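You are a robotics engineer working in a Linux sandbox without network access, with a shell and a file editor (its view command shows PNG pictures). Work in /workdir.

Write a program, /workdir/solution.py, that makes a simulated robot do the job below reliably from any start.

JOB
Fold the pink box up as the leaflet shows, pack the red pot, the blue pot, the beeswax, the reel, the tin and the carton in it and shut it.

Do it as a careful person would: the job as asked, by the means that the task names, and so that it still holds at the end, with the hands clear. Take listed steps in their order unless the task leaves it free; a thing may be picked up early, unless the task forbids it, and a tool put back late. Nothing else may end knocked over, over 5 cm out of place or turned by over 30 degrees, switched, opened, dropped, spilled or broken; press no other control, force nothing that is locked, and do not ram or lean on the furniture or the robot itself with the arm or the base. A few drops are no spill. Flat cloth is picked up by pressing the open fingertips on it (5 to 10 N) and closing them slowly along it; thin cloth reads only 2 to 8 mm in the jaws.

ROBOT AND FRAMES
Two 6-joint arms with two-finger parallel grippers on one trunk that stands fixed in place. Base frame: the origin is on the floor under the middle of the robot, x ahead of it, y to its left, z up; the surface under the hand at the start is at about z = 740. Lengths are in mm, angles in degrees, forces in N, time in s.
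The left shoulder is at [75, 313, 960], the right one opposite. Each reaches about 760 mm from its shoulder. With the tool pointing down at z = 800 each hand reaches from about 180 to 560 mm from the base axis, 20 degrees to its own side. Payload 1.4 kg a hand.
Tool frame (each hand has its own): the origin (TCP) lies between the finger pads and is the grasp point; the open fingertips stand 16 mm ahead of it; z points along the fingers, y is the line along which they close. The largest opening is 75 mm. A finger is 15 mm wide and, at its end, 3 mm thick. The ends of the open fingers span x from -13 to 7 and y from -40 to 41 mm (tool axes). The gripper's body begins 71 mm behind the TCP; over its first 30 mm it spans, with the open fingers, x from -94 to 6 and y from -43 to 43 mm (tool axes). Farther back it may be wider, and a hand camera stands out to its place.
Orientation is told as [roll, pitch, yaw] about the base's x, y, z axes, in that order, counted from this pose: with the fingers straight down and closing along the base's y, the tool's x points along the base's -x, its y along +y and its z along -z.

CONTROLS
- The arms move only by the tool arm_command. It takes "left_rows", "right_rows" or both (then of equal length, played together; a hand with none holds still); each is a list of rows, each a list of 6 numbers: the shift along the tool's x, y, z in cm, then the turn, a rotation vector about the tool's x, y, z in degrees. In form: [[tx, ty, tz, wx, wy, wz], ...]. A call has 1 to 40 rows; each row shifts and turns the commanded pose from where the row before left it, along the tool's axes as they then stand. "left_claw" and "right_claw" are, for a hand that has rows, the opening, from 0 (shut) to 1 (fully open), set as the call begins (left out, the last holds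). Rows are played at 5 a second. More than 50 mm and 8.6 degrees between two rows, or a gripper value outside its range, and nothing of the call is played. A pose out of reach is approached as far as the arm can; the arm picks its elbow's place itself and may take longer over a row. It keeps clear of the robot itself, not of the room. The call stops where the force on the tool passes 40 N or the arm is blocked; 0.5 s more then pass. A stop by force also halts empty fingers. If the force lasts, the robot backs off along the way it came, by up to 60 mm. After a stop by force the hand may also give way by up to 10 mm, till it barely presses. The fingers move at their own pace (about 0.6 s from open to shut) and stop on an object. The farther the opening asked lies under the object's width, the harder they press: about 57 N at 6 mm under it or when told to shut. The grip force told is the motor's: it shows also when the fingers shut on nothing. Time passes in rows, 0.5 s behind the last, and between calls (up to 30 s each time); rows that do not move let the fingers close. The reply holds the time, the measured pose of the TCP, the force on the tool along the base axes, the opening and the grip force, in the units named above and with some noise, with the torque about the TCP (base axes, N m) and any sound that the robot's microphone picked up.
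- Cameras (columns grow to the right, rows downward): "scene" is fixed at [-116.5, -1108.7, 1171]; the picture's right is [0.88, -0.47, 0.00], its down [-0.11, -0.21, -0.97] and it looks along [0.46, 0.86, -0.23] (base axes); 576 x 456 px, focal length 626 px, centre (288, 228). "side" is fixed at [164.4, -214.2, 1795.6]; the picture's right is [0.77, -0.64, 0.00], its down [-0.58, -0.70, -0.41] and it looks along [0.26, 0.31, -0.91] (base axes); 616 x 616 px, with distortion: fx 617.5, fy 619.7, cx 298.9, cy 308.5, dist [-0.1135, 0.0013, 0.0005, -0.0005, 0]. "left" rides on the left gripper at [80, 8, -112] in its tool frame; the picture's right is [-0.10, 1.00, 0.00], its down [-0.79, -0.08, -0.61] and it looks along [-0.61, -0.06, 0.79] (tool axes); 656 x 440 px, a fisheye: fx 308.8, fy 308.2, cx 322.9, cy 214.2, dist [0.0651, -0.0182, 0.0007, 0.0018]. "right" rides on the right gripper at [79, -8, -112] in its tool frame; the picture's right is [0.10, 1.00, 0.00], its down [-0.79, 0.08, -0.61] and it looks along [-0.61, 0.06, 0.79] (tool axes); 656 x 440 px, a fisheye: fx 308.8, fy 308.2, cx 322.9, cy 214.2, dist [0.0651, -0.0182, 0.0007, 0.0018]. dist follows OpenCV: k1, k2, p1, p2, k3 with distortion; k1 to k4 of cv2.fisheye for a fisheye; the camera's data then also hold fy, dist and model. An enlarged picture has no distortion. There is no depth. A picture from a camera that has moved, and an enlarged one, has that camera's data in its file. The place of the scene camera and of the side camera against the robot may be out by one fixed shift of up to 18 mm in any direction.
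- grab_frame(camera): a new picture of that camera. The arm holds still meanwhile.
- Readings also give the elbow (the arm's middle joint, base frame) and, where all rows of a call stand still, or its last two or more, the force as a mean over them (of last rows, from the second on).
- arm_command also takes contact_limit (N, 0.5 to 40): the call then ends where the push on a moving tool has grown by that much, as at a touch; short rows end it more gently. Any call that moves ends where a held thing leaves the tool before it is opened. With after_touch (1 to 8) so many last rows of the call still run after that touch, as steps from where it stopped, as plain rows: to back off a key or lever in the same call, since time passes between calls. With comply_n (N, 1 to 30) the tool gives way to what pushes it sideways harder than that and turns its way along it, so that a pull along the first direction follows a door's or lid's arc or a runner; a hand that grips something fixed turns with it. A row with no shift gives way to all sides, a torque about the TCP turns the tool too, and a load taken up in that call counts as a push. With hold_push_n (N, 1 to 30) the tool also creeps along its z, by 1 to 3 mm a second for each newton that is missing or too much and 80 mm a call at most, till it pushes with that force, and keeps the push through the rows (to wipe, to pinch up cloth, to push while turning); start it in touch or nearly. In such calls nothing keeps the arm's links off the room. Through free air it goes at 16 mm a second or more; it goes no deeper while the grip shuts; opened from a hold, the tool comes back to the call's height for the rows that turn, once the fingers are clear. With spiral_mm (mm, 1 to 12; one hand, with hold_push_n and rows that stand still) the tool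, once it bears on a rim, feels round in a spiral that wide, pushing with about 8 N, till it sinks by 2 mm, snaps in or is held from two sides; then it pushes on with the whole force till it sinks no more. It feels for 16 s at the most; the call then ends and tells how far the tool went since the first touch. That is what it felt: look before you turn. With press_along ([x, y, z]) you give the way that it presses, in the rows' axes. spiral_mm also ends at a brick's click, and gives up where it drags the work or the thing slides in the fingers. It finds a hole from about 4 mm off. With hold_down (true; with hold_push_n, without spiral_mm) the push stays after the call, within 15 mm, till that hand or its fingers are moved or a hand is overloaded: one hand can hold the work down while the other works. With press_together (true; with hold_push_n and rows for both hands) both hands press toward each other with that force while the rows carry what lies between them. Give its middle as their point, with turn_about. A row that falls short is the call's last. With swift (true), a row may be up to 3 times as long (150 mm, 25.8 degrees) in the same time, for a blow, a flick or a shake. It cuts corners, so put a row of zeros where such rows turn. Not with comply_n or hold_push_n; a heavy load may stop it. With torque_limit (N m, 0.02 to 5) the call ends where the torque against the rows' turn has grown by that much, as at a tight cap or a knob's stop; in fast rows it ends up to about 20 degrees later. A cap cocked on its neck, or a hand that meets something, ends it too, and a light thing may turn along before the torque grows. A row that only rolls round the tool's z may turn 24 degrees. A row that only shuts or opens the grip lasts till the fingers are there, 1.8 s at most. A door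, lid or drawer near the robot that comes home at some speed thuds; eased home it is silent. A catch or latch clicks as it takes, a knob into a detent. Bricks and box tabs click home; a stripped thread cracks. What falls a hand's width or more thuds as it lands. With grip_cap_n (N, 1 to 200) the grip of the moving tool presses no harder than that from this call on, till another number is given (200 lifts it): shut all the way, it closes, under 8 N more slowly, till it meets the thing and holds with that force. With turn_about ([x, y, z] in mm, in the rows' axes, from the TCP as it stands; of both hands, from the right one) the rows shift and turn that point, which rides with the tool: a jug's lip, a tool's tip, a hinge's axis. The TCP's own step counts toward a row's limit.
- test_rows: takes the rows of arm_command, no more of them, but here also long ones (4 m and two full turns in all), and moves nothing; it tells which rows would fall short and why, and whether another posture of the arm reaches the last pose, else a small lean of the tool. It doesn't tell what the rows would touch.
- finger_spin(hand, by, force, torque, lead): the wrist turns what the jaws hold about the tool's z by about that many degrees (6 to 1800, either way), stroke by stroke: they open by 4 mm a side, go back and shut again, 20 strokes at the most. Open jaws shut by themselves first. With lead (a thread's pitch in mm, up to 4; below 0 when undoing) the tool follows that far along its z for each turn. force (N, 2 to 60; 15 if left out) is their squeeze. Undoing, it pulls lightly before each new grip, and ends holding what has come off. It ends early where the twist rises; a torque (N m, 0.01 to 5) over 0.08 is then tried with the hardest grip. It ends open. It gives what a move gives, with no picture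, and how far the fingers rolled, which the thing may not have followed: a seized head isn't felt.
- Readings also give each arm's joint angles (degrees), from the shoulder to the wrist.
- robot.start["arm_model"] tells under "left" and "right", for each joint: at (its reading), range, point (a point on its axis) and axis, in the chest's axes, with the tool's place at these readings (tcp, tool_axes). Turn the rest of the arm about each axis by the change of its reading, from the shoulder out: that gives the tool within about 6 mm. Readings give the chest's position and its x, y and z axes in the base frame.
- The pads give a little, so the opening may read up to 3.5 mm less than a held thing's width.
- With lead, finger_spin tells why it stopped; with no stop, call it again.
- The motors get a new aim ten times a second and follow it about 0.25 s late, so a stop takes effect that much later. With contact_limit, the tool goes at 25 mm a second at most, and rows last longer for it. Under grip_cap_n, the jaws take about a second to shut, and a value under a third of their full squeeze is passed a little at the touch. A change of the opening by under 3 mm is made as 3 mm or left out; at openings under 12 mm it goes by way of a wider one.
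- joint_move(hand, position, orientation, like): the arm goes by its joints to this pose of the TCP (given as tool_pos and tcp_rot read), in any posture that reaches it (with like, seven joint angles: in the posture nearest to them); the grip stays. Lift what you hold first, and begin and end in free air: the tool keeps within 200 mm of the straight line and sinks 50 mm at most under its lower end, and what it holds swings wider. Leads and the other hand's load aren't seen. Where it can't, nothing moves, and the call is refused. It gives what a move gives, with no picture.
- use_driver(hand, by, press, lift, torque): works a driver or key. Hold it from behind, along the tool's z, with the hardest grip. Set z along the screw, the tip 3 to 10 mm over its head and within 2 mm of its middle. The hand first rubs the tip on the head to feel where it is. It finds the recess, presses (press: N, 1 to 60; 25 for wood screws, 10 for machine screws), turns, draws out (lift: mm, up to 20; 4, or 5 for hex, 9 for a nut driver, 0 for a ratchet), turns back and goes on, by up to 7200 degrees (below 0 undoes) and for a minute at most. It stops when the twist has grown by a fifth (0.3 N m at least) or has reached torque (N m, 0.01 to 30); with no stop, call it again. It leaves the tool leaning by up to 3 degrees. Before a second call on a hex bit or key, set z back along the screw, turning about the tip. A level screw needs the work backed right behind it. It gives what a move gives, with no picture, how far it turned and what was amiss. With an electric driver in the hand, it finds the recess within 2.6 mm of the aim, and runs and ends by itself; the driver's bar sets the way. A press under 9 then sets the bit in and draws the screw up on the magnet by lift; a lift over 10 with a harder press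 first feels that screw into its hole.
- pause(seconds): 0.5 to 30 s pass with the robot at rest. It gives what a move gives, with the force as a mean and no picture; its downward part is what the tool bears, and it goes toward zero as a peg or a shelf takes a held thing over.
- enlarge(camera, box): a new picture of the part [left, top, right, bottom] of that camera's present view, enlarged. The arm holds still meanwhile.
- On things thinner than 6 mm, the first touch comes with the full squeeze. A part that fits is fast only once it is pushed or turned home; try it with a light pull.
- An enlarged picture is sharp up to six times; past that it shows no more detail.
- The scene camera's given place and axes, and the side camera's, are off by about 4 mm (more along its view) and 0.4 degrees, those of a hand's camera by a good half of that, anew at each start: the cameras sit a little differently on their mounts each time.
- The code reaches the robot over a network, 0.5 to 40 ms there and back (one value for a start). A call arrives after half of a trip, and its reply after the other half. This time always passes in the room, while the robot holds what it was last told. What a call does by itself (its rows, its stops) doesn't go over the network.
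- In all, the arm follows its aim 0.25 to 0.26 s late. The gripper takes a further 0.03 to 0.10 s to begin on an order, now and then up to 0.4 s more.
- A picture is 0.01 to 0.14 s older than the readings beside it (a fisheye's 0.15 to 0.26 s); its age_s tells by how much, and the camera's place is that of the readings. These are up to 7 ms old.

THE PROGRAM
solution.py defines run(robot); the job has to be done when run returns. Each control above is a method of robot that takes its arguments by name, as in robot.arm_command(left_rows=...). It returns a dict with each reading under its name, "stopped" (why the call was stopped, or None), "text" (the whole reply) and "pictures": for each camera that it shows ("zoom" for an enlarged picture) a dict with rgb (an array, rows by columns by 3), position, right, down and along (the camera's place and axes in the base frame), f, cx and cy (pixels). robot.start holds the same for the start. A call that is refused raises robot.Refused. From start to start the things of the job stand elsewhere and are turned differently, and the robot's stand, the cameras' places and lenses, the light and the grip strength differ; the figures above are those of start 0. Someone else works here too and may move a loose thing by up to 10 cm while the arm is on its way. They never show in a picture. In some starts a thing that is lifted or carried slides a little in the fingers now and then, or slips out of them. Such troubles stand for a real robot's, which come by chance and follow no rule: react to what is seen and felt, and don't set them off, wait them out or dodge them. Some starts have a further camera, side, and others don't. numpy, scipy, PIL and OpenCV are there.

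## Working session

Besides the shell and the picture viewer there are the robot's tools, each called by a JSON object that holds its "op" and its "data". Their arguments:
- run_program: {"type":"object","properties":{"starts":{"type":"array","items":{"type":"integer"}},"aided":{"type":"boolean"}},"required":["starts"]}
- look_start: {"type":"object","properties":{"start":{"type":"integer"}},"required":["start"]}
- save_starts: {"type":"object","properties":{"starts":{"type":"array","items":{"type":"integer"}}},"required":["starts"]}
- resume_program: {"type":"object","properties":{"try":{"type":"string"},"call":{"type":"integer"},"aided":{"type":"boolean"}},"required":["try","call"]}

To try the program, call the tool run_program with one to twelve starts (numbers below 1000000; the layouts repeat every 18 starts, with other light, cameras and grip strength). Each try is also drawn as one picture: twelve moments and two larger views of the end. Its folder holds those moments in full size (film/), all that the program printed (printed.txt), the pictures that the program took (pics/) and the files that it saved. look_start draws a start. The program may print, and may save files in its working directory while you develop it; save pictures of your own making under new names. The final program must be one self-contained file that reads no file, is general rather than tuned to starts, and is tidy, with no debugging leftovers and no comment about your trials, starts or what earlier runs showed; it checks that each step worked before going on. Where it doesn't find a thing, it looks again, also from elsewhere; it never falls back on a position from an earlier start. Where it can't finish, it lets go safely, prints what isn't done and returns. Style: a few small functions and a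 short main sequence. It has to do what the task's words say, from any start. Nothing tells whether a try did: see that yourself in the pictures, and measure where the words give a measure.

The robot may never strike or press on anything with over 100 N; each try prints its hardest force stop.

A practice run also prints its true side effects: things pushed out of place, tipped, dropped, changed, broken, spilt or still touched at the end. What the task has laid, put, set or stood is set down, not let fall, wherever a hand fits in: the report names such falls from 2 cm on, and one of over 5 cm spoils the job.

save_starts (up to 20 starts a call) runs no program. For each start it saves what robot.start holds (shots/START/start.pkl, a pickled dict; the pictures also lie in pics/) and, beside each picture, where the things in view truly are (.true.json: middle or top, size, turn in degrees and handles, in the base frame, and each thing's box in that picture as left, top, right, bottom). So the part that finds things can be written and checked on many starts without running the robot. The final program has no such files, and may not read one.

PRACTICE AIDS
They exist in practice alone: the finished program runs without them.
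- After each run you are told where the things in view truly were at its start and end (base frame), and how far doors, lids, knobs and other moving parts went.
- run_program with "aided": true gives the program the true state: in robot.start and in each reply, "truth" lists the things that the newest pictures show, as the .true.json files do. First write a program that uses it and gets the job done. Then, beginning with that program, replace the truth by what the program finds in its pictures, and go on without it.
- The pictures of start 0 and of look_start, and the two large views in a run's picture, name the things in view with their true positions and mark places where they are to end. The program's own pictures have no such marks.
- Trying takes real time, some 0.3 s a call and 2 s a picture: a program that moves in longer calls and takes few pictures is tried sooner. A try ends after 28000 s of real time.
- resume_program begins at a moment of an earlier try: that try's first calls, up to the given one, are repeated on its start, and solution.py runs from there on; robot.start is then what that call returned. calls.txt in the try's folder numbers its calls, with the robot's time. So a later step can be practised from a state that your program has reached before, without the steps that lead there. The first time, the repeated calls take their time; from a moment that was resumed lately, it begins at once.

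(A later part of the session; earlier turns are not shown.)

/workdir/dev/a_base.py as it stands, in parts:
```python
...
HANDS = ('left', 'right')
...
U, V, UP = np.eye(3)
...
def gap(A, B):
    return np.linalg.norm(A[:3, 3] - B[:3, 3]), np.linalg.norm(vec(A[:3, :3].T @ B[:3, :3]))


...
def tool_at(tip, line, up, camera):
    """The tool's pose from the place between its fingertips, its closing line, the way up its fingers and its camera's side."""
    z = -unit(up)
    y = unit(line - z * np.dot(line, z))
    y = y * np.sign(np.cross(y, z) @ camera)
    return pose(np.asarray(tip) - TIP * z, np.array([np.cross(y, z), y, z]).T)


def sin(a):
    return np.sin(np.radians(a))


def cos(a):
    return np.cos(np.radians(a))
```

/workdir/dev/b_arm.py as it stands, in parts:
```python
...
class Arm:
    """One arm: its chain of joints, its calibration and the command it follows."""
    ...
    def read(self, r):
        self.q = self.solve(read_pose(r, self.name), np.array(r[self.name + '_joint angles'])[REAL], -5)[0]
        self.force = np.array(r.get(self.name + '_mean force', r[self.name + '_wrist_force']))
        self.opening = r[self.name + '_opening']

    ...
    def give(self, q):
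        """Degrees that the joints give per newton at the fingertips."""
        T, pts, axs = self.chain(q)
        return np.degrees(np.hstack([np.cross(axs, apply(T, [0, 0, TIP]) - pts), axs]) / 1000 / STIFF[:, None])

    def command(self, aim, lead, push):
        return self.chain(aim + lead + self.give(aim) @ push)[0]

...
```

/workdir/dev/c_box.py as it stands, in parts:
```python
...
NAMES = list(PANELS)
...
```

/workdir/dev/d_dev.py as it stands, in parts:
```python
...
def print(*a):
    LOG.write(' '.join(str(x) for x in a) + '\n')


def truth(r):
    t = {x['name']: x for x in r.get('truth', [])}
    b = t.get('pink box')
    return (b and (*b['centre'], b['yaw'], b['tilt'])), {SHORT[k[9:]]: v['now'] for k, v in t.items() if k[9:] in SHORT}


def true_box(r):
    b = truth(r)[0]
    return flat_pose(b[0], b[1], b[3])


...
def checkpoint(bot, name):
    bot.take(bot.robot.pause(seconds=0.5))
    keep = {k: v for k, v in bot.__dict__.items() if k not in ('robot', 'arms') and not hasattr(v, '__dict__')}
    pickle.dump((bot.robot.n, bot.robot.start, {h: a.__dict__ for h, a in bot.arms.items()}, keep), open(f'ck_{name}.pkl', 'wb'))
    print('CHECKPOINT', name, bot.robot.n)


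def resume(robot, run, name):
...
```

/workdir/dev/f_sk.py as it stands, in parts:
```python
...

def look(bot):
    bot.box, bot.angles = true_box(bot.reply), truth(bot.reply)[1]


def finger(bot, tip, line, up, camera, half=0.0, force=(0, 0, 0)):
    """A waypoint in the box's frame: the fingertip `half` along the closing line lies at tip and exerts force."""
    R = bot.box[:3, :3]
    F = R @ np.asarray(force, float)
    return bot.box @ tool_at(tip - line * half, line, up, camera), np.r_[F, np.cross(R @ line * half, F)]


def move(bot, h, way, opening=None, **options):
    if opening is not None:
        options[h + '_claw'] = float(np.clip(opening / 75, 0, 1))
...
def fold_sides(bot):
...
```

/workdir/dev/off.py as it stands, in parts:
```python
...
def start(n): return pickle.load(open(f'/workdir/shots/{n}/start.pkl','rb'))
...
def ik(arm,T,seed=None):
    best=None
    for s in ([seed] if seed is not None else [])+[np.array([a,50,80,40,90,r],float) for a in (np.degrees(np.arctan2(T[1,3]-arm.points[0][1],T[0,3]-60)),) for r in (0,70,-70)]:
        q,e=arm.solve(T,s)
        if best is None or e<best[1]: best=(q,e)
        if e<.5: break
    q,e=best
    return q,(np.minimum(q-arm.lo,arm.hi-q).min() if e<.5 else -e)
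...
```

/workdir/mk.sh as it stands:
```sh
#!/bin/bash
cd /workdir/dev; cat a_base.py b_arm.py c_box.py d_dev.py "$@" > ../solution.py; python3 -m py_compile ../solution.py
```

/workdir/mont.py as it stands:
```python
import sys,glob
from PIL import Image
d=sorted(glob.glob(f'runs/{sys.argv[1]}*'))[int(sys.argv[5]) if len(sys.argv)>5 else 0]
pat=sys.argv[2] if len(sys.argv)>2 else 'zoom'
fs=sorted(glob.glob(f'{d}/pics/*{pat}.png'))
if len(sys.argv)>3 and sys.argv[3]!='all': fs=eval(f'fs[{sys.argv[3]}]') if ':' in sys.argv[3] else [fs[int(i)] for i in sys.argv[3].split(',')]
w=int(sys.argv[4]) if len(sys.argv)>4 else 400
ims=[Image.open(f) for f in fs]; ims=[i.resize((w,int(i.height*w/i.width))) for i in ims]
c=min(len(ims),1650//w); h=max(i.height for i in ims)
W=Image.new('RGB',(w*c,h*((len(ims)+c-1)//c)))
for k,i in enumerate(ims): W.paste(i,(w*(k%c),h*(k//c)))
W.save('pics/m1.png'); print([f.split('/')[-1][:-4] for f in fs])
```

View /workdir/pics/m1.png

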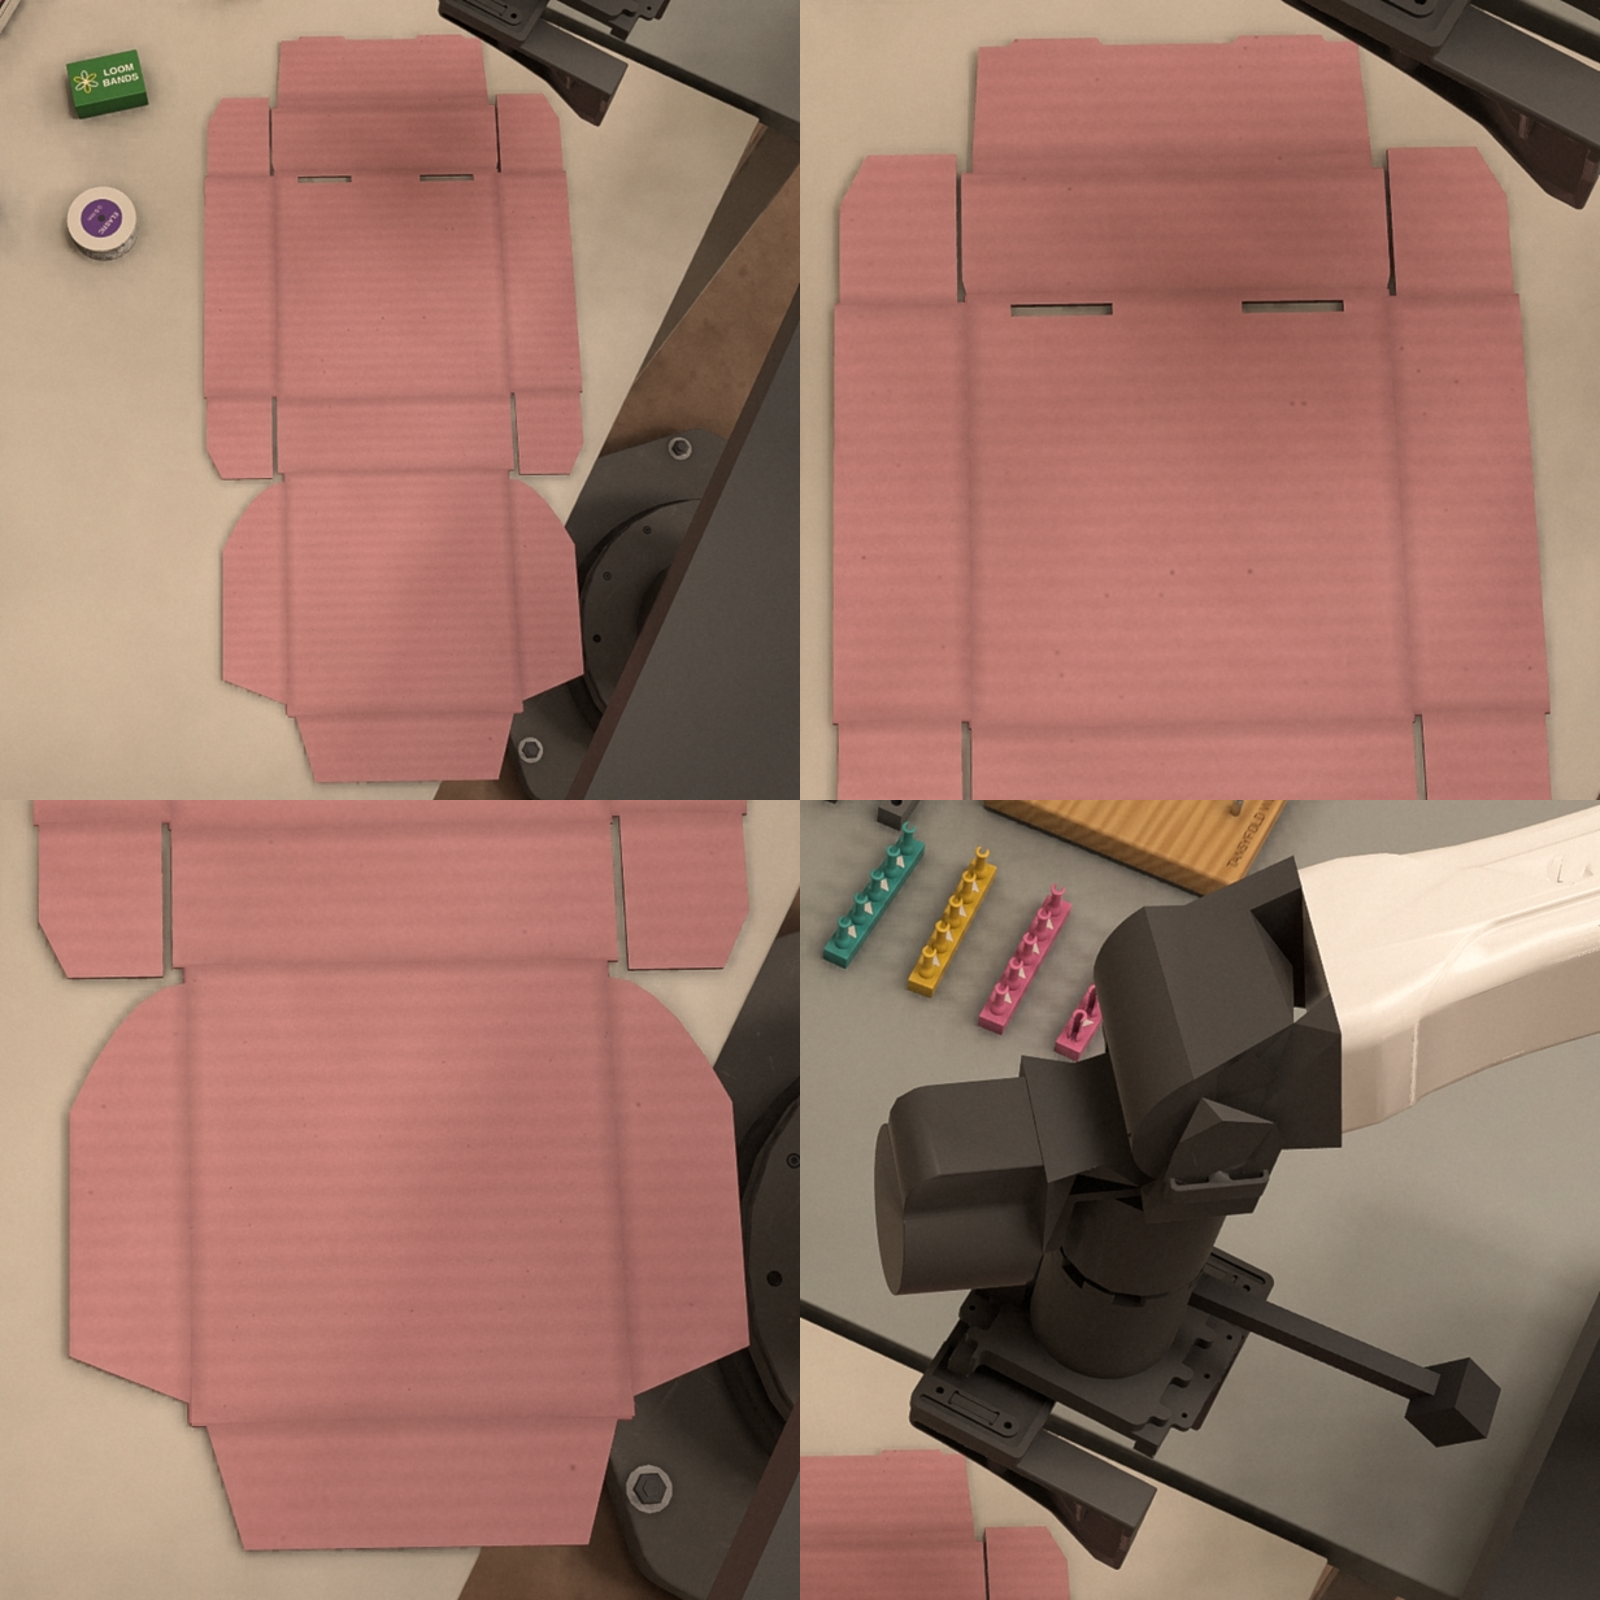

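```bash
cd /workdir; python3 mont.py 002 zoom all 540
```

```text
['001_zoom', '002_zoom', '003_zoom', '004_zoom', '005_zoom', '006_zoom']
```

View /workdir/pics/m1.png

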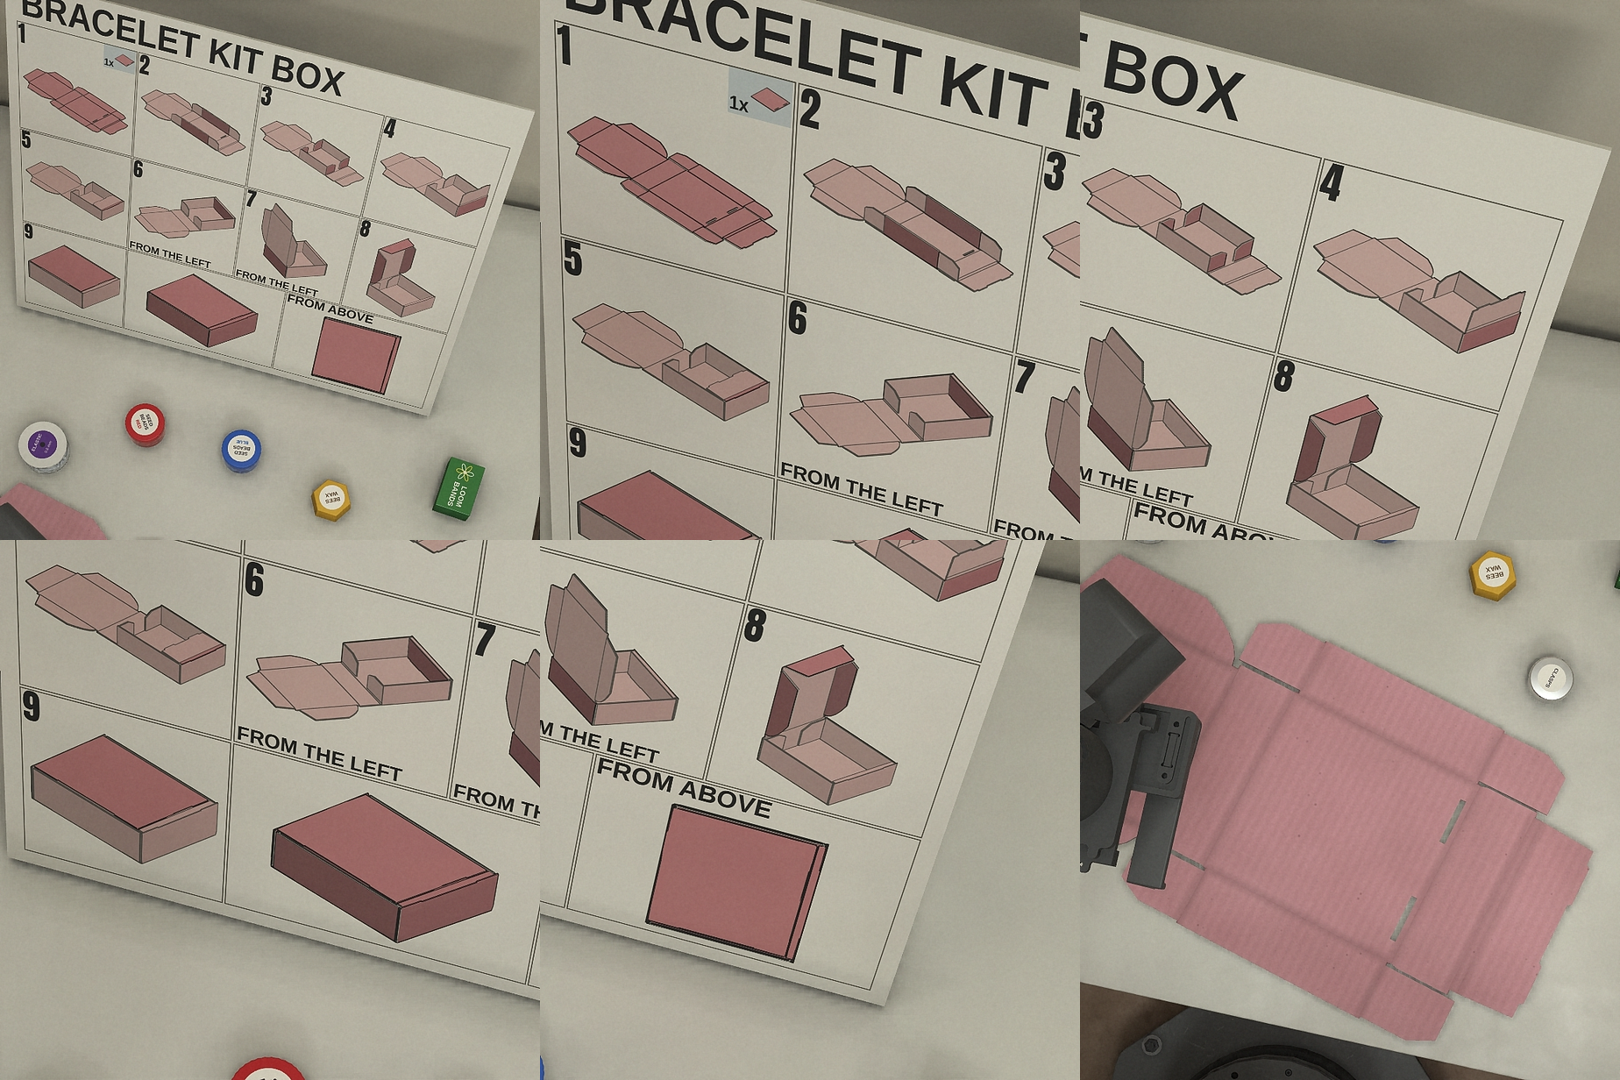

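```bash
cd /workdir; python3 - <<'E'
import re
s=open('dev/f_sk.py').read()
s=s.replace('''def look(bot):
    bot.box, bot.angles = true_box(bot.reply), truth(bot.reply)[1]
''','''def look(bot):
    if not hasattr(bot, 'angles'):
        bot.angles = dict.fromkeys(NAMES, 0.0)
    for cam in ('scene', 'side'):
        r = bot.robot.grab_frame(camera=cam)
        if 'truth' not in r:
            r = bot.robot.pause(seconds=0.5)
        b, a = truth(r)
        bot.angles.update(a)
        if b:
            bot.box = true_box(r)
    print('   look', b, {k: round(v) for k, v in bot.angles.items() if abs(v) > .5}, 'unseen', set(NAMES[1:]) - set(a))
''')
open('dev/f_sk.py','w').write(s)
E
cat > dev/e7.py <<'E'
def run(robot):
    bot = resume(robot, '020', 'home')
    fold_sides(bot)
    checkpoint(bot, 'sides')
E
./mk.sh f_sk.py e7.py
```

```text
(no output)
```

{"op": "resume_program", "data": {"try": "020_start7", "call": 22, "aided": true}}

```text
start 7: the program crashed; ended at 135 s after 69 calls; force stops 0; side effects: kit box is still touched; picture: runs/021_start7/film.png
truly, at the start (base frame, mm): pink box middle [412.0, -73.0, 741.0], turned 14.0 degrees; red pot middle [551.0, 137.0, 751.0], turned 111.0 degrees; pink box inside top [412.0, -72.0, 743.0], turned 14.0 degrees; blue pot middle [646.0, 150.0, 751.0], turned 173.0 degrees; beeswax middle [608.0, -199.0, 749.0], turned 101.0 degrees; reel middle [554.0, 213.0, 750.0], turned -159.0 degrees; tin middle [645.0, -263.0, 749.0], turned -57.0 degrees; carton middle [617.0, -20.0, 750.0], turned -153.0 degrees; teal peg bar middle [436.0, -628.0, 753.0], turned -87.0 degrees; pink box left lid wing middle [275.0, 109.0, 741.0], turned to 0.0 degrees (shut 90.0, open 0.0); pink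 box lid middle [363.0, 127.0, 741.0], turned to 0.0 degrees (shut 90.0, open 0.0); pink peg bar middle [486.0, -632.0, 753.0], turned 88.0 degrees; pink box lid flap middle [341.0, 220.0, 741.0], turned to 0.0 degrees (shut 90.0, open 0.0); pink box right lid wing middle [451.0, 152.0, 741.0], turned to 0.0 degrees (shut 90.0, open 0.0); pink box left back ear middle [290.0, 5.0, 741.0], turned to 0.0 degrees (shut 90.0, open 0.0); pink peg bar middle [536.0, -628.0, 753.0], turned -89.0 degrees
truly, at the end (base frame, mm): pink box middle [328.0, 50.0, 741.0], turned -85.0 degrees; red pot middle [658.0, 4.0, 751.0], turned -176.0 degrees; pink box inside top [330.0, 51.0, 743.0], turned -85.0 degrees; blue pot middle [654.0, 149.0, 751.0], turned -177.0 degrees; beeswax middle [608.0, -199.0, 749.0], turned 101.0 degrees; reel middle [610.0, 211.0, 750.0], turned -124.0 degrees; tin middle [645.0, -263.0, 749.0], turned -57.0 degrees; carton middle [626.0, -31.0, 750.0], turned -129.0 degrees; pink box right side middle [336.0, -46.0, 754.0], turned to 30.9 degrees (shut 90.0, open 0.0); pink box back wall middle [434.0, 59.0, 741.0], turned to 0.0 degrees (shut 90.0, open 0.0); pink box right back ear middle [441.0, -38.0, 754.0], turned to 0.1 degrees (shut 90.0, open 0.0); pink box right front ear middle [229.0, -55.0, 754.0], turned to 0.0 degrees (shut 90.0, open 0.0); pink box front wall middle [223.0, 42.0, 742.0], turned to 0.0 degrees (shut 90.0, open 0.0); pink box left side middle [320.0, 151.0, 742.0], turned to 0.3 degrees (shut 90.0, open 0.0); pink box left back ear middle [425.0, 159.0, 742.0], turned to 0.8 degrees (shut 90.0, open 0.0); pink box wall top middle [196.0, 39.0, 742.0], turned to 0.1 degrees (shut 90.0, open 0.0)
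truly, parts that move: pink box left lid wing turns from 90 (shut) to 0 (open) degrees: 0 at the start, 0 to 0 on the way, 0 at the end; pink box lid turns from 90 (shut) to 0 (open) degrees: 0 at the start, -0.3 to 0 on the way, -0 at the end; pink box lid flap turns from 90 (shut) to 0 (open) degrees: 0 at the start, 0 to 0.1 on the way, 0.1 at the end; pink box right lid wing turns from 90 (shut) to 0 (open) degrees: 0 at the start, 0 to 0.3 on the way, 0.3 at the end; pink box left back ear turns from 90 (shut) to 0 (open) degrees: 0 at the start, 0 to 1.4 on the way, 0.8 at the end; pink box left front ear turns from 90 (shut) to 0 (open) degrees: -0 at the start, -0 to -0 on the way, -0 at the end; pink box inner wall turns from 90 (shut) to 0 (open) degrees: 0 at the start, 0 to 0 on the way, 0 at the end; pink box wall top turns from 90 (shut) to 0 (open) degrees: -0 at the start, -0 to 0.2 on the way, 0.1 at the end
Traceback (most recent call last):
  File "solution.py", line 690, in run
    fold_sides(bot)
    ~~~~~~~~~~^^^^^
  File "solution.py", line 682, in fold_sides
    pry(bot, h, name, s * U, 76.5, 48, -55 * V, -V)
    ~~~^^^^^^^^^^^^^^^^^^^^^^^^^^^^^^^^^^^^^^^^^^^^
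  File "solution.py", line 637, in pry
    reach(bot, h, at(span + 9, -3, 70), span + 9, grip_cap_n=200)
    ~~~~~^^^^^^^^^^^^^^^^^^^^^^^^^^^^^^^^^^^^^^^^^^^^^^^^^^^^^^^^
  File "solution.py", line 577, in reach
    ok = bot.swing(**{h: way[0]}, **options)
  File "solution.py", line 260, in swing
    raise Failed(f'the {h} hand does not reach {T[:3, 3].round()} ({err:.0f}, {q.round()})')
<run_path>.Failed: the right hand does not reach [264. 149. 827.] (17, [61. 77. 15. 83. 89. 59.])
```

```bash
cd /workdir; cut -c1-260 runs/021_start7/log.txt
```

```text
hold       t=40 | l tip [-9.  60.1 -5.4] d [-8.9  5.  -8.3] F [ -0.3   0.1 -21.7] L [  0.5   0.6 -18.4] o0 | (390.0, -56.0, 741.0, 5.0, 0) {}
   look (390.0, -56.0, 741.0, 5.0, 0) {} unseen {'wing+', 'fear-', 'wing-', 'side+', 'lid', 'flap'}
rolled 14.0 t=53 | r tip [ 95.8 -54.7   3.9] d [ 0.9  0.4 -5.2] F [ -2.3  -1.8 -18. ] L [ -0.3  -0.2 -16.5] o47 | (390.0, -56.0, 741.0, 5.0, 0) {'side+': 18}
rolled 28  t=55 | r tip [ 87.1 -55.4   3.6] d [ -4.2  -0.4 -10.4] F [ -2.7  -1.8 -16.7] L [ -0.9  -0.4 -16.1] o31 | (389.0, -56.0, 741.0, 5.0, 0) {'side+': 4}
pried      t=59 | r tip [ 92.5 -53.5  73.6] d [-1.5  1.6 -3.5] F [ 6.4  0.8 -0.7] L [-0.  -0.3  0.6] o55 | (389.0, -56.0, 741.0, 5.0, 0) {'side+': 5}
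   look (389.0, -56.0, 741.0, 5.0, 0) {'side+': 5} unseen {'wing+', 'fear-', 'wing-', 'top', 'flap', 'inner'}
rolled 14.0 t=68 | r tip [ 94.8 -51.1   3.9] d [-0.   4.  -5.1] F [ -2.4  -1.9 -18.9] L [  0.1  -0.7 -17. ] o49 | (389.0, -56.0, 741.0, 5.0, 0) {'side+': 26}
   stop: stopped in row 7 (right hand): the arm was blocked (hand on something outside); the commanded pose is now the measured one []
rolled 28  t=71 | r tip [ 99.8 -51.2  14.9] d [0. 0. 0.] F [-1.3 -1.7 -0.9] L [0. 0. 0.] o40 | (390.0, -56.0, 741.0, 5.0, 0) {'side+': 14}
pried      t=74 | r tip [ 90.9 -56.   67.8] d [ -7.5  -0.9 -10.2] F [ 4.   2.2 -0.6] L [ 0.6 -0.1  2.3] o65 | (387.0, -55.0, 741.0, 3.0, 0) {'side+': 14}
   look (387.0, -55.0, 741.0, 3.0, 0) {'side+': 14} unseen {'wing+', 'fear-', 'wing-', 'top', 'flap', 'inner'}
rolled 14.0 t=84 | r tip [ 91.6 -51.9   5. ] d [ 4.3  3.2 -5.6] F [ -2.5  -0.7 -15.6] L [ -0.5  -0.5 -15.8] o48 | (385.0, -56.0, 741.0, 3.0, 0) {'side+': 34}
rolled 28  t=86 | r tip [ 86.3 -52.1   7.9] d [ 7.9  3.  -6.4] F [ -6.4  -1.9 -13.6] L [ -4.5  -0.7 -13.9] o43 | (384.0, -55.0, 741.0, 3.0, 0) {'side+': 47}
pried      t=90 | r tip [ 84.7 -54.5  75.8] d [-1.9  0.6 -2.4] F [ 2.  -0.8  0.4] L [ 0.  -0.1  0. ] o68 | (379.0, -56.0, 741.0, 1.0, 0) {'side+': 24}
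   look (379.0, -56.0, 741.0, 1.0, 0) {'side+': 24} unseen {'wing+', 'fear-', 'wing-', 'top', 'flap', 'inner'}
   look (379.0, -56.0, 741.0, 1.0, 0) {'side+': 24} unseen {'wing+', 'fear-', 'wing-', 'top', 'flap', 'inner'}
   look (379.0, -56.0, 741.0, 1.0, 0) {'side+': 24} unseen {'wing+', 'fear-', 'wing-', 'top', 'flap', 'inner'}
touch      t=94 | r tip [ 79.4 -29.8  18.3] d [-5.6  0.2  3.7] F [-3.8  0.3  0.5] L [-1.5  0.   1.8] o75 | (379.0, -56.0, 741.0, 1.0, 0) {'side+': 28}
at 45      t=95 | r tip [ 58.1 -36.4  31.4] d [-17.   -6.3   2.2] F [-5.4  0.2  1. ] L [-2.2  1.2  0.5] o75 | (367.0, -54.0, 743.0, -4.0, 1) {'back': 1, 'side+': 41, 'bear-': 1}
at 70      t=97 | r tip [ 34.7 -42.8  36.3] d [-22.9 -12.7  -4.1] F [-1.2  3.   0.8] L [-2.7  1.6  1.1] o75 | (352.0, -49.0, 743.0, -11.0, 1) {'back': 1, 'side+': 47, 'bear-': 1}
at 90      t=98 | r tip [ 14.1 -47.8  33.7] d [-26.6 -17.7  -9.6] F [-4.7  1.5  2.3] L [-2.3  2.1  0.8] o75 | (336.0, -40.0, 742.0, -19.0, 0) {'side+': 43, 'bear-': 1}
at 120     t=100 | r tip [  2.8 -49.8  28.5] d [-19.6 -19.7 -10.7] F [-3.9  2.2  0. ] L [-3.2  2.3  0.1] o75 | (328.0, -33.0, 741.0, -24.0, 0) {'side+': 38, 'bear-': 1}
at 140     t=101 | r tip [  1.2 -51.9  20.2] d [-11.3 -21.8 -11.4] F [-5.4  2.4 -0.6] L [-3.4  2.9 -0.8] o75 | (326.0, -30.0, 741.0, -26.0, 0) {'side+': 28, 'bear-': 1}
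at 150     t=102 | r tip [  2.  -52.4  16.3] d [ -6.7 -22.3 -10.3] F [-5.6  2.7 -0.7] L [-3.4  3.1 -1.2] o75 | (325.0, -30.0, 741.0, -26.0, 0) {'side+': 24, 'bear-': 1}
rest       t=105 | r tip [ 58.6 -30.3  82. ] d [-0.5 -0.2 -0.3] F [-0.  -0.6  1. ] L [-0.1 -0.1  0.7] o75 | (328.0, -31.0, 741.0, -26.0, 0) {'side+': 25, 'bear-': 1}
   look (328.0, -31.0, 741.0, -26.0, 0) {'side+': 25, 'bear-': 1} unseen {'wing+', 'fear-', 'wing-', 'top', 'flap', 'inner'}
touch      t=109 | r tip [ 80.2 -30.6  18.4] d [-4.6 -0.5  3. ] F [-2.   1.5 -0.1] L [-1.7  0.2  2.2] o75 | (328.0, -31.0, 741.0, -26.0, 0) {'side+': 29, 'bear-': 1}
at 45      t=110 | r tip [ 63.6 -36.5  30.3] d [-11.5  -6.4   1.1] F [-4.3 -0.7  2.2] L [-2.9  1.2  1.5] o75 | (323.0, -27.0, 742.0, -30.0, 0) {'side+': 43, 'bear-': 1}
at 70      t=111 | r tip [ 39.9 -45.7  35.5] d [-17.7 -15.6  -4.9] F [-4.3 -0.2  1.9] L [-3.   1.4  1.6] o75 | (313.0, -15.0, 742.0, -39.0, 0) {'side+': 48, 'bear-': 1}
at 90      t=113 | r tip [ 23.3 -50.4  35.4] d [-17.4 -20.3  -7.9] F [-3.7  1.1  1.6] L [-2.9  1.8  0.7] o75 | (309.0, -4.0, 741.0, -47.0, 0) {'side+': 47, 'bear-': 1}
at 120     t=114 | r tip [ 12.6 -54.2  29.6] d [ -9.9 -24.1  -9.7] F [-5.  -0.5 -0.9] L [-4.   2.1 -0.3] o75 | (307.0, 6.0, 741.0, -54.0, 0) {'side+': 40, 'bear-': 1}
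at 140     t=116 | r tip [  9.4 -56.3  22.1] d [ -3.2 -26.2  -9.5] F [-3.5  3.2 -2.1] L [-4.5  2.5 -0.9] o75 | (307.0, 10.0, 741.0, -57.0, 0) {'side+': 32, 'bear-': 1}
at 160     t=117 | r tip [ 10.2 -58.5   8. ] d [  4.3 -28.4 -13. ] F [-3.6  3.3 -3.2] L [-4.5  2.9 -0.6] o75 | (307.0, 13.0, 741.0, -58.0, 0) {'side+': 15, 'bear-': 1}
rest       t=120 | r tip [ 57.9 -30.   82.1] d [-1.3  0.1 -0.2] F [0.7 0.8 2.4] L [ 0.2 -0.1  0.7] o75 | (310.0, 11.0, 741.0, -58.0, 0) {'side+': 25, 'bear-': 1}
   look (310.0, 11.0, 741.0, -58.0, 0) {'side+': 25, 'bear-': 1} unseen {'wing+', 'fear-', 'wing-', 'top', 'flap', 'inner'}
touch      t=124 | r tip [ 80.1 -31.2  16.8] d [-4.8 -1.2  1.3] F [-1.4 -1.3  1.8] L [-1.7  0.8  1.8] o75 | (311.0, 10.0, 741.0, -58.0, 0) {'side+': 26, 'bear-': 1}
at 45      t=125 | r tip [ 68.1 -31.6  32.5] d [-7.1 -1.6  3.3] F [-3.5  0.8  3.8] L [-3.4  1.   1.3] o75 | (311.0, 11.0, 742.0, -58.0, 0) {'side+': 47, 'bear-': 1}
at 70      t=127 | r tip [ 49.1 -37.3  39.4] d [-8.6 -7.1 -1. ] F [-3.8  1.1  3.4] L [-3.3  0.6  2.6] o75 | (311.0, 20.0, 742.0, -64.0, 0) {'side+': 58}
at 90      t=128 | r tip [ 34.3 -40.7  41.7] d [ -6.5 -10.5  -1.6] F [-3.7  3.1  2.5] L [-3.7  1.4 -0.2] o75 | (312.0, 29.0, 742.0, -70.0, 0) {'side+': 63}
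at 120     t=130 | r tip [ 30.8 -41.9  34.4] d [  8.2 -11.8  -4.8] F [-6.   4.  -2.8] L [-6.2  1.2 -2. ] o75 | (314.0, 33.0, 741.0, -72.0, 0) {'side+': 58}
at 140     t=131 | r tip [ 30.1 -45.   23.1] d [ 17.5 -14.9  -8.5] F [-5.9  2.5 -3.9] L [-6.9  1.  -2.4] o75 | (317.0, 40.0, 741.0, -77.0, 0) {'side+': 45}
   stop: None [('right hand out of reach, approached as far as the arm can', "row 1 (row 1: the arm would meet the robot's body; short by 5.0 mm and 1.0 degrees)")]
at 170     t=132 | r tip [ 29.4 -46.6  19.6] d [0. 0. 0.] F [-5.4  3.  -3.3] L [0. 0. 0.] o75 | (319.0, 43.0, 741.0, -79.0, 0) {'side+': 39}
rest       t=135 | r tip [ 33.2 -22.3  80.3] d [-26.1   7.8  -1.9] F [0.1 1.1 1.2] L [ 6.6 -2.4  1.2] o75 | (328.0, 50.0, 741.0, -85.0, 0) {'side+': 31, 'bear-': 1}
   look (328.0, 50.0, 741.0, -85.0, 0) {'side+': 31, 'bear-': 1} unseen {'wing+', 'fear-', 'wing-', 'lid', 'flap', 'inner'}
```

View /workdir/runs/021_start7/film.png

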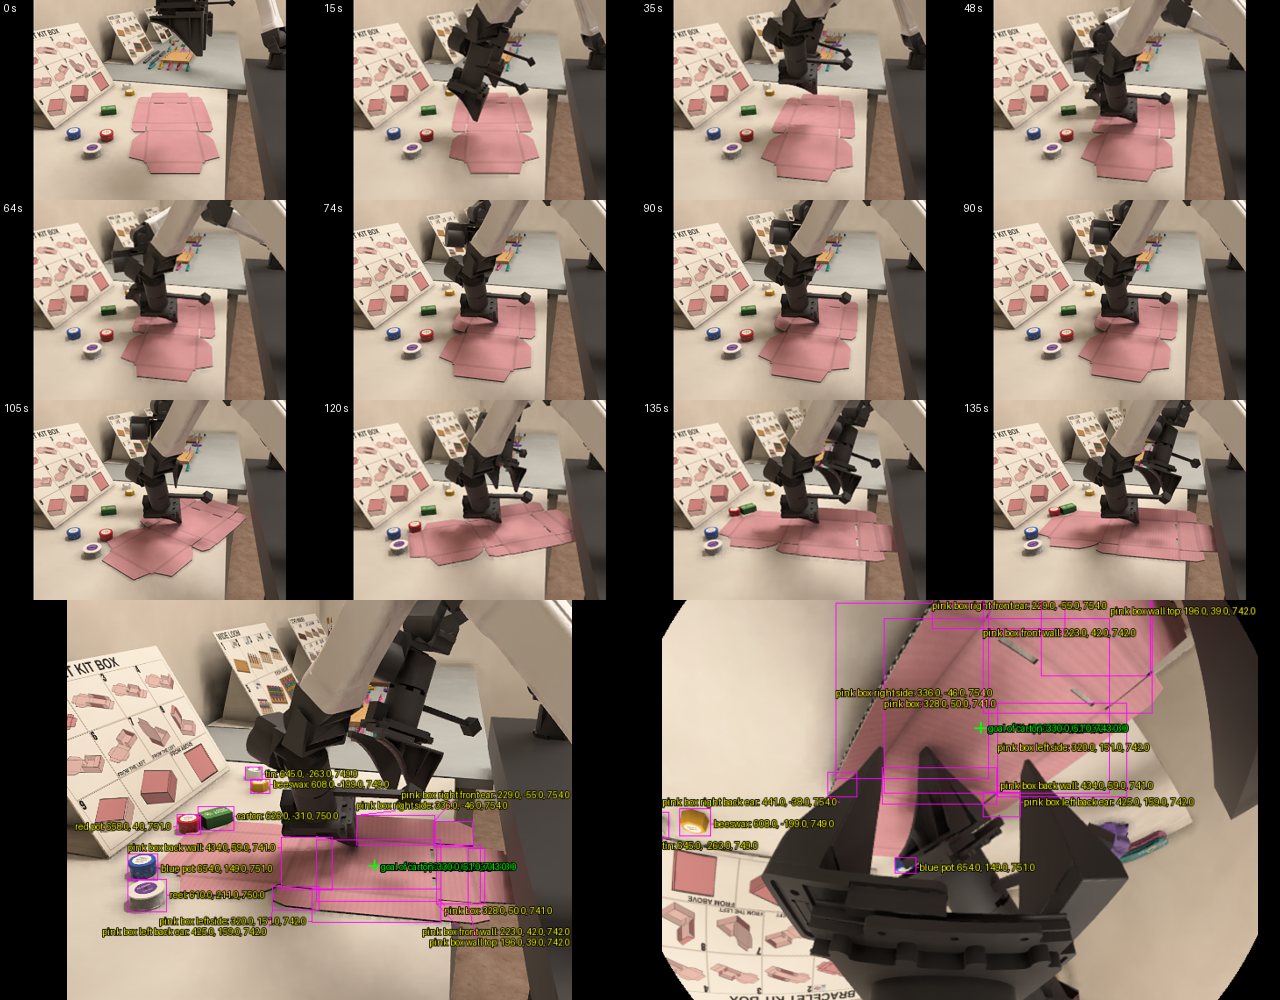

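```bash
cd /workdir; cat > /tmp/t1.py <<'E'
exec(open('/workdir/dev/off.py').read())
s=start(7); A={h:Arm(s,h) for h in HANDS}
def off(h,tip,line,up,cam,F):
    a=A[h]; T=tool_at(np.array(tip,float),line,up,cam); q,m=ik(a,T)
    C=a.command(q,np.zeros(6),np.r_[F,0,0,0]); return m,gap(C,T),C[:3,3]-T[:3,3],a.give(q)@np.r_[F,0,0,0]
for tip in ((485,-105,743),(470,-40,743),(440,-40,743),(290,-100,743),(290,-40,743),(380,-170,743)):
  for roll in (0,14,28):
    o=U if tip[0]>380 else -U
    m,g,d,j=off('right',tip,o*cos(roll)+UP*sin(roll),UP*cos(roll)-o*sin(roll),-V,[0,0,-20])
    print(tip,roll,round(m),np.round(g),d,j)
E
python3 /tmp/t1.py; grep -n "blocked" -r runs/*/log.txt runs/*/printed.txt | cut -c1-200
```

```text
(485, -105, 743) 0 32 [82.  9.] [-42.6 -10.6 -69.5] [ 0.   7.3  3.5 -2.2 -4.  -0. ]
(485, -105, 743) 14 57 [101.  15.] [-69.1 -22.  -70.1] [ 0.   7.3  3.9  3.1 -6.2  1.2]
(485, -105, 743) 28 60 [122.  20.] [-87.5 -33.5 -77.4] [ 0.   7.2  4.2  7.7 -8.1  2.4]
(470, -40, 743) 0 25 [86.  9.] [-39.  -15.5 -75.1] [ 0.   7.6  3.6 -2.7 -3.7 -0. ]
(470, -40, 743) 14 50 [102.  15.] [-63.1 -28.3 -75.3] [ 0.   7.6  4.   2.1 -6.3  1.2]
(470, -40, 743) 28 68 [120.  19.] [-78.7 -40.  -81.8] [ 0.   7.5  4.2  6.2 -8.8  2.4]
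(440, -40, 743) 0 32 [79.  9.] [-36.6 -15.9 -67.6] [ 0.   7.2  3.4 -2.9 -3.6 -0. ]
(440, -40, 743) 14 54 [94. 14.] [-58.9 -28.2 -67.9] [ 0.   7.1  3.8  1.7 -6.4  1.2]
(440, -40, 743) 28 68 [111.  18.] [-72.9 -39.3 -74.2] [ 0.   7.1  3.9  5.6 -9.   2.4]
(290, -100, 743) 0 57 [38.  5.] [-21.2  -9.1 -30.7] [ 0.   4.6  2.3 -3.3 -3.1  0. ]
(290, -100, 743) 14 43 [37.  2.] [  1.1   1.6 -36.8] [ 0.   4.7  1.8 -7.9 -0.4 -1.2]
(290, -100, 743) 28 26 [56.  8.] [ 22.6   9.9 -50.7] [  0.    4.7   1.3 -12.8   1.7  -2.4]
(290, -40, 743) 0 52 [47.  5.] [-20.9 -14.3 -39.3] [ 0.   5.3  2.6 -3.7 -2.8 -0. ]
(290, -40, 743) 14 37 [45.  1.] [ -1.1  -3.7 -45.2] [ 0.   5.4  2.2 -7.7  0.3 -1.2]
(290, -40, 743) 28 20 [61.  7.] [ 18.3   5.1 -58.4] [  0.    5.3   1.6 -12.4   2.7  -2.4]
(380, -170, 743) 0 55 [51.  7.] [-33.   -4.6 -38.5] [ 0.   5.3  2.7 -2.2 -4.  -0. ]
(380, -170, 743) 14 35 [46.  2.] [ -5.1   4.  -45.5] [ 0.   5.3  2.1 -7.8 -2.1 -1.2]
(380, -170, 743) 28 14 [65.  7.] [ 19.4   9.7 -61. ] [  0.    5.3   1.5 -13.4  -0.6  -2.4]
runs/012_start0/log.txt:4:   stop: stopped in row 1 (right hand): the arm was blocked (hand on something outside); the commanded pose is now the measured one []
runs/012_start0/log.txt:9:   stop: stopped in row 20 (right hand): the arm was blocked (hand on something outside); the commanded pose is now the measured one []
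runs/012_start0/log.txt:16:   stop: stopped in row 5 (right hand): the arm was blocked (hand on something outside); the commanded pose is now the measured one []
runs/012_start0/log.txt:18:   stop: stopped in row 20 (right hand): the arm was blocked (hand on something outside); the commanded pose is now the measured one []
runs/012_start0/log.txt:27:   stop: stopped in row 20 (right hand): the arm was blocked (hand on something outside); the commanded pose is now the measured one []
runs/013_start0/log.txt:77:   stop: stopped in row 4 (right hand): the arm was blocked (hand on something outside); the commanded pose is now the measured one []
runs/013_start0/log.txt:102:stopped in row 4 (right hand): the arm was blocked (hand on something outside); the commanded pose is now the measured one
runs/021_start7/log.txt:8:   stop: stopped in row 7 (right hand): the arm was blocked (hand on something outside); the commanded pose is now the measured one []
```

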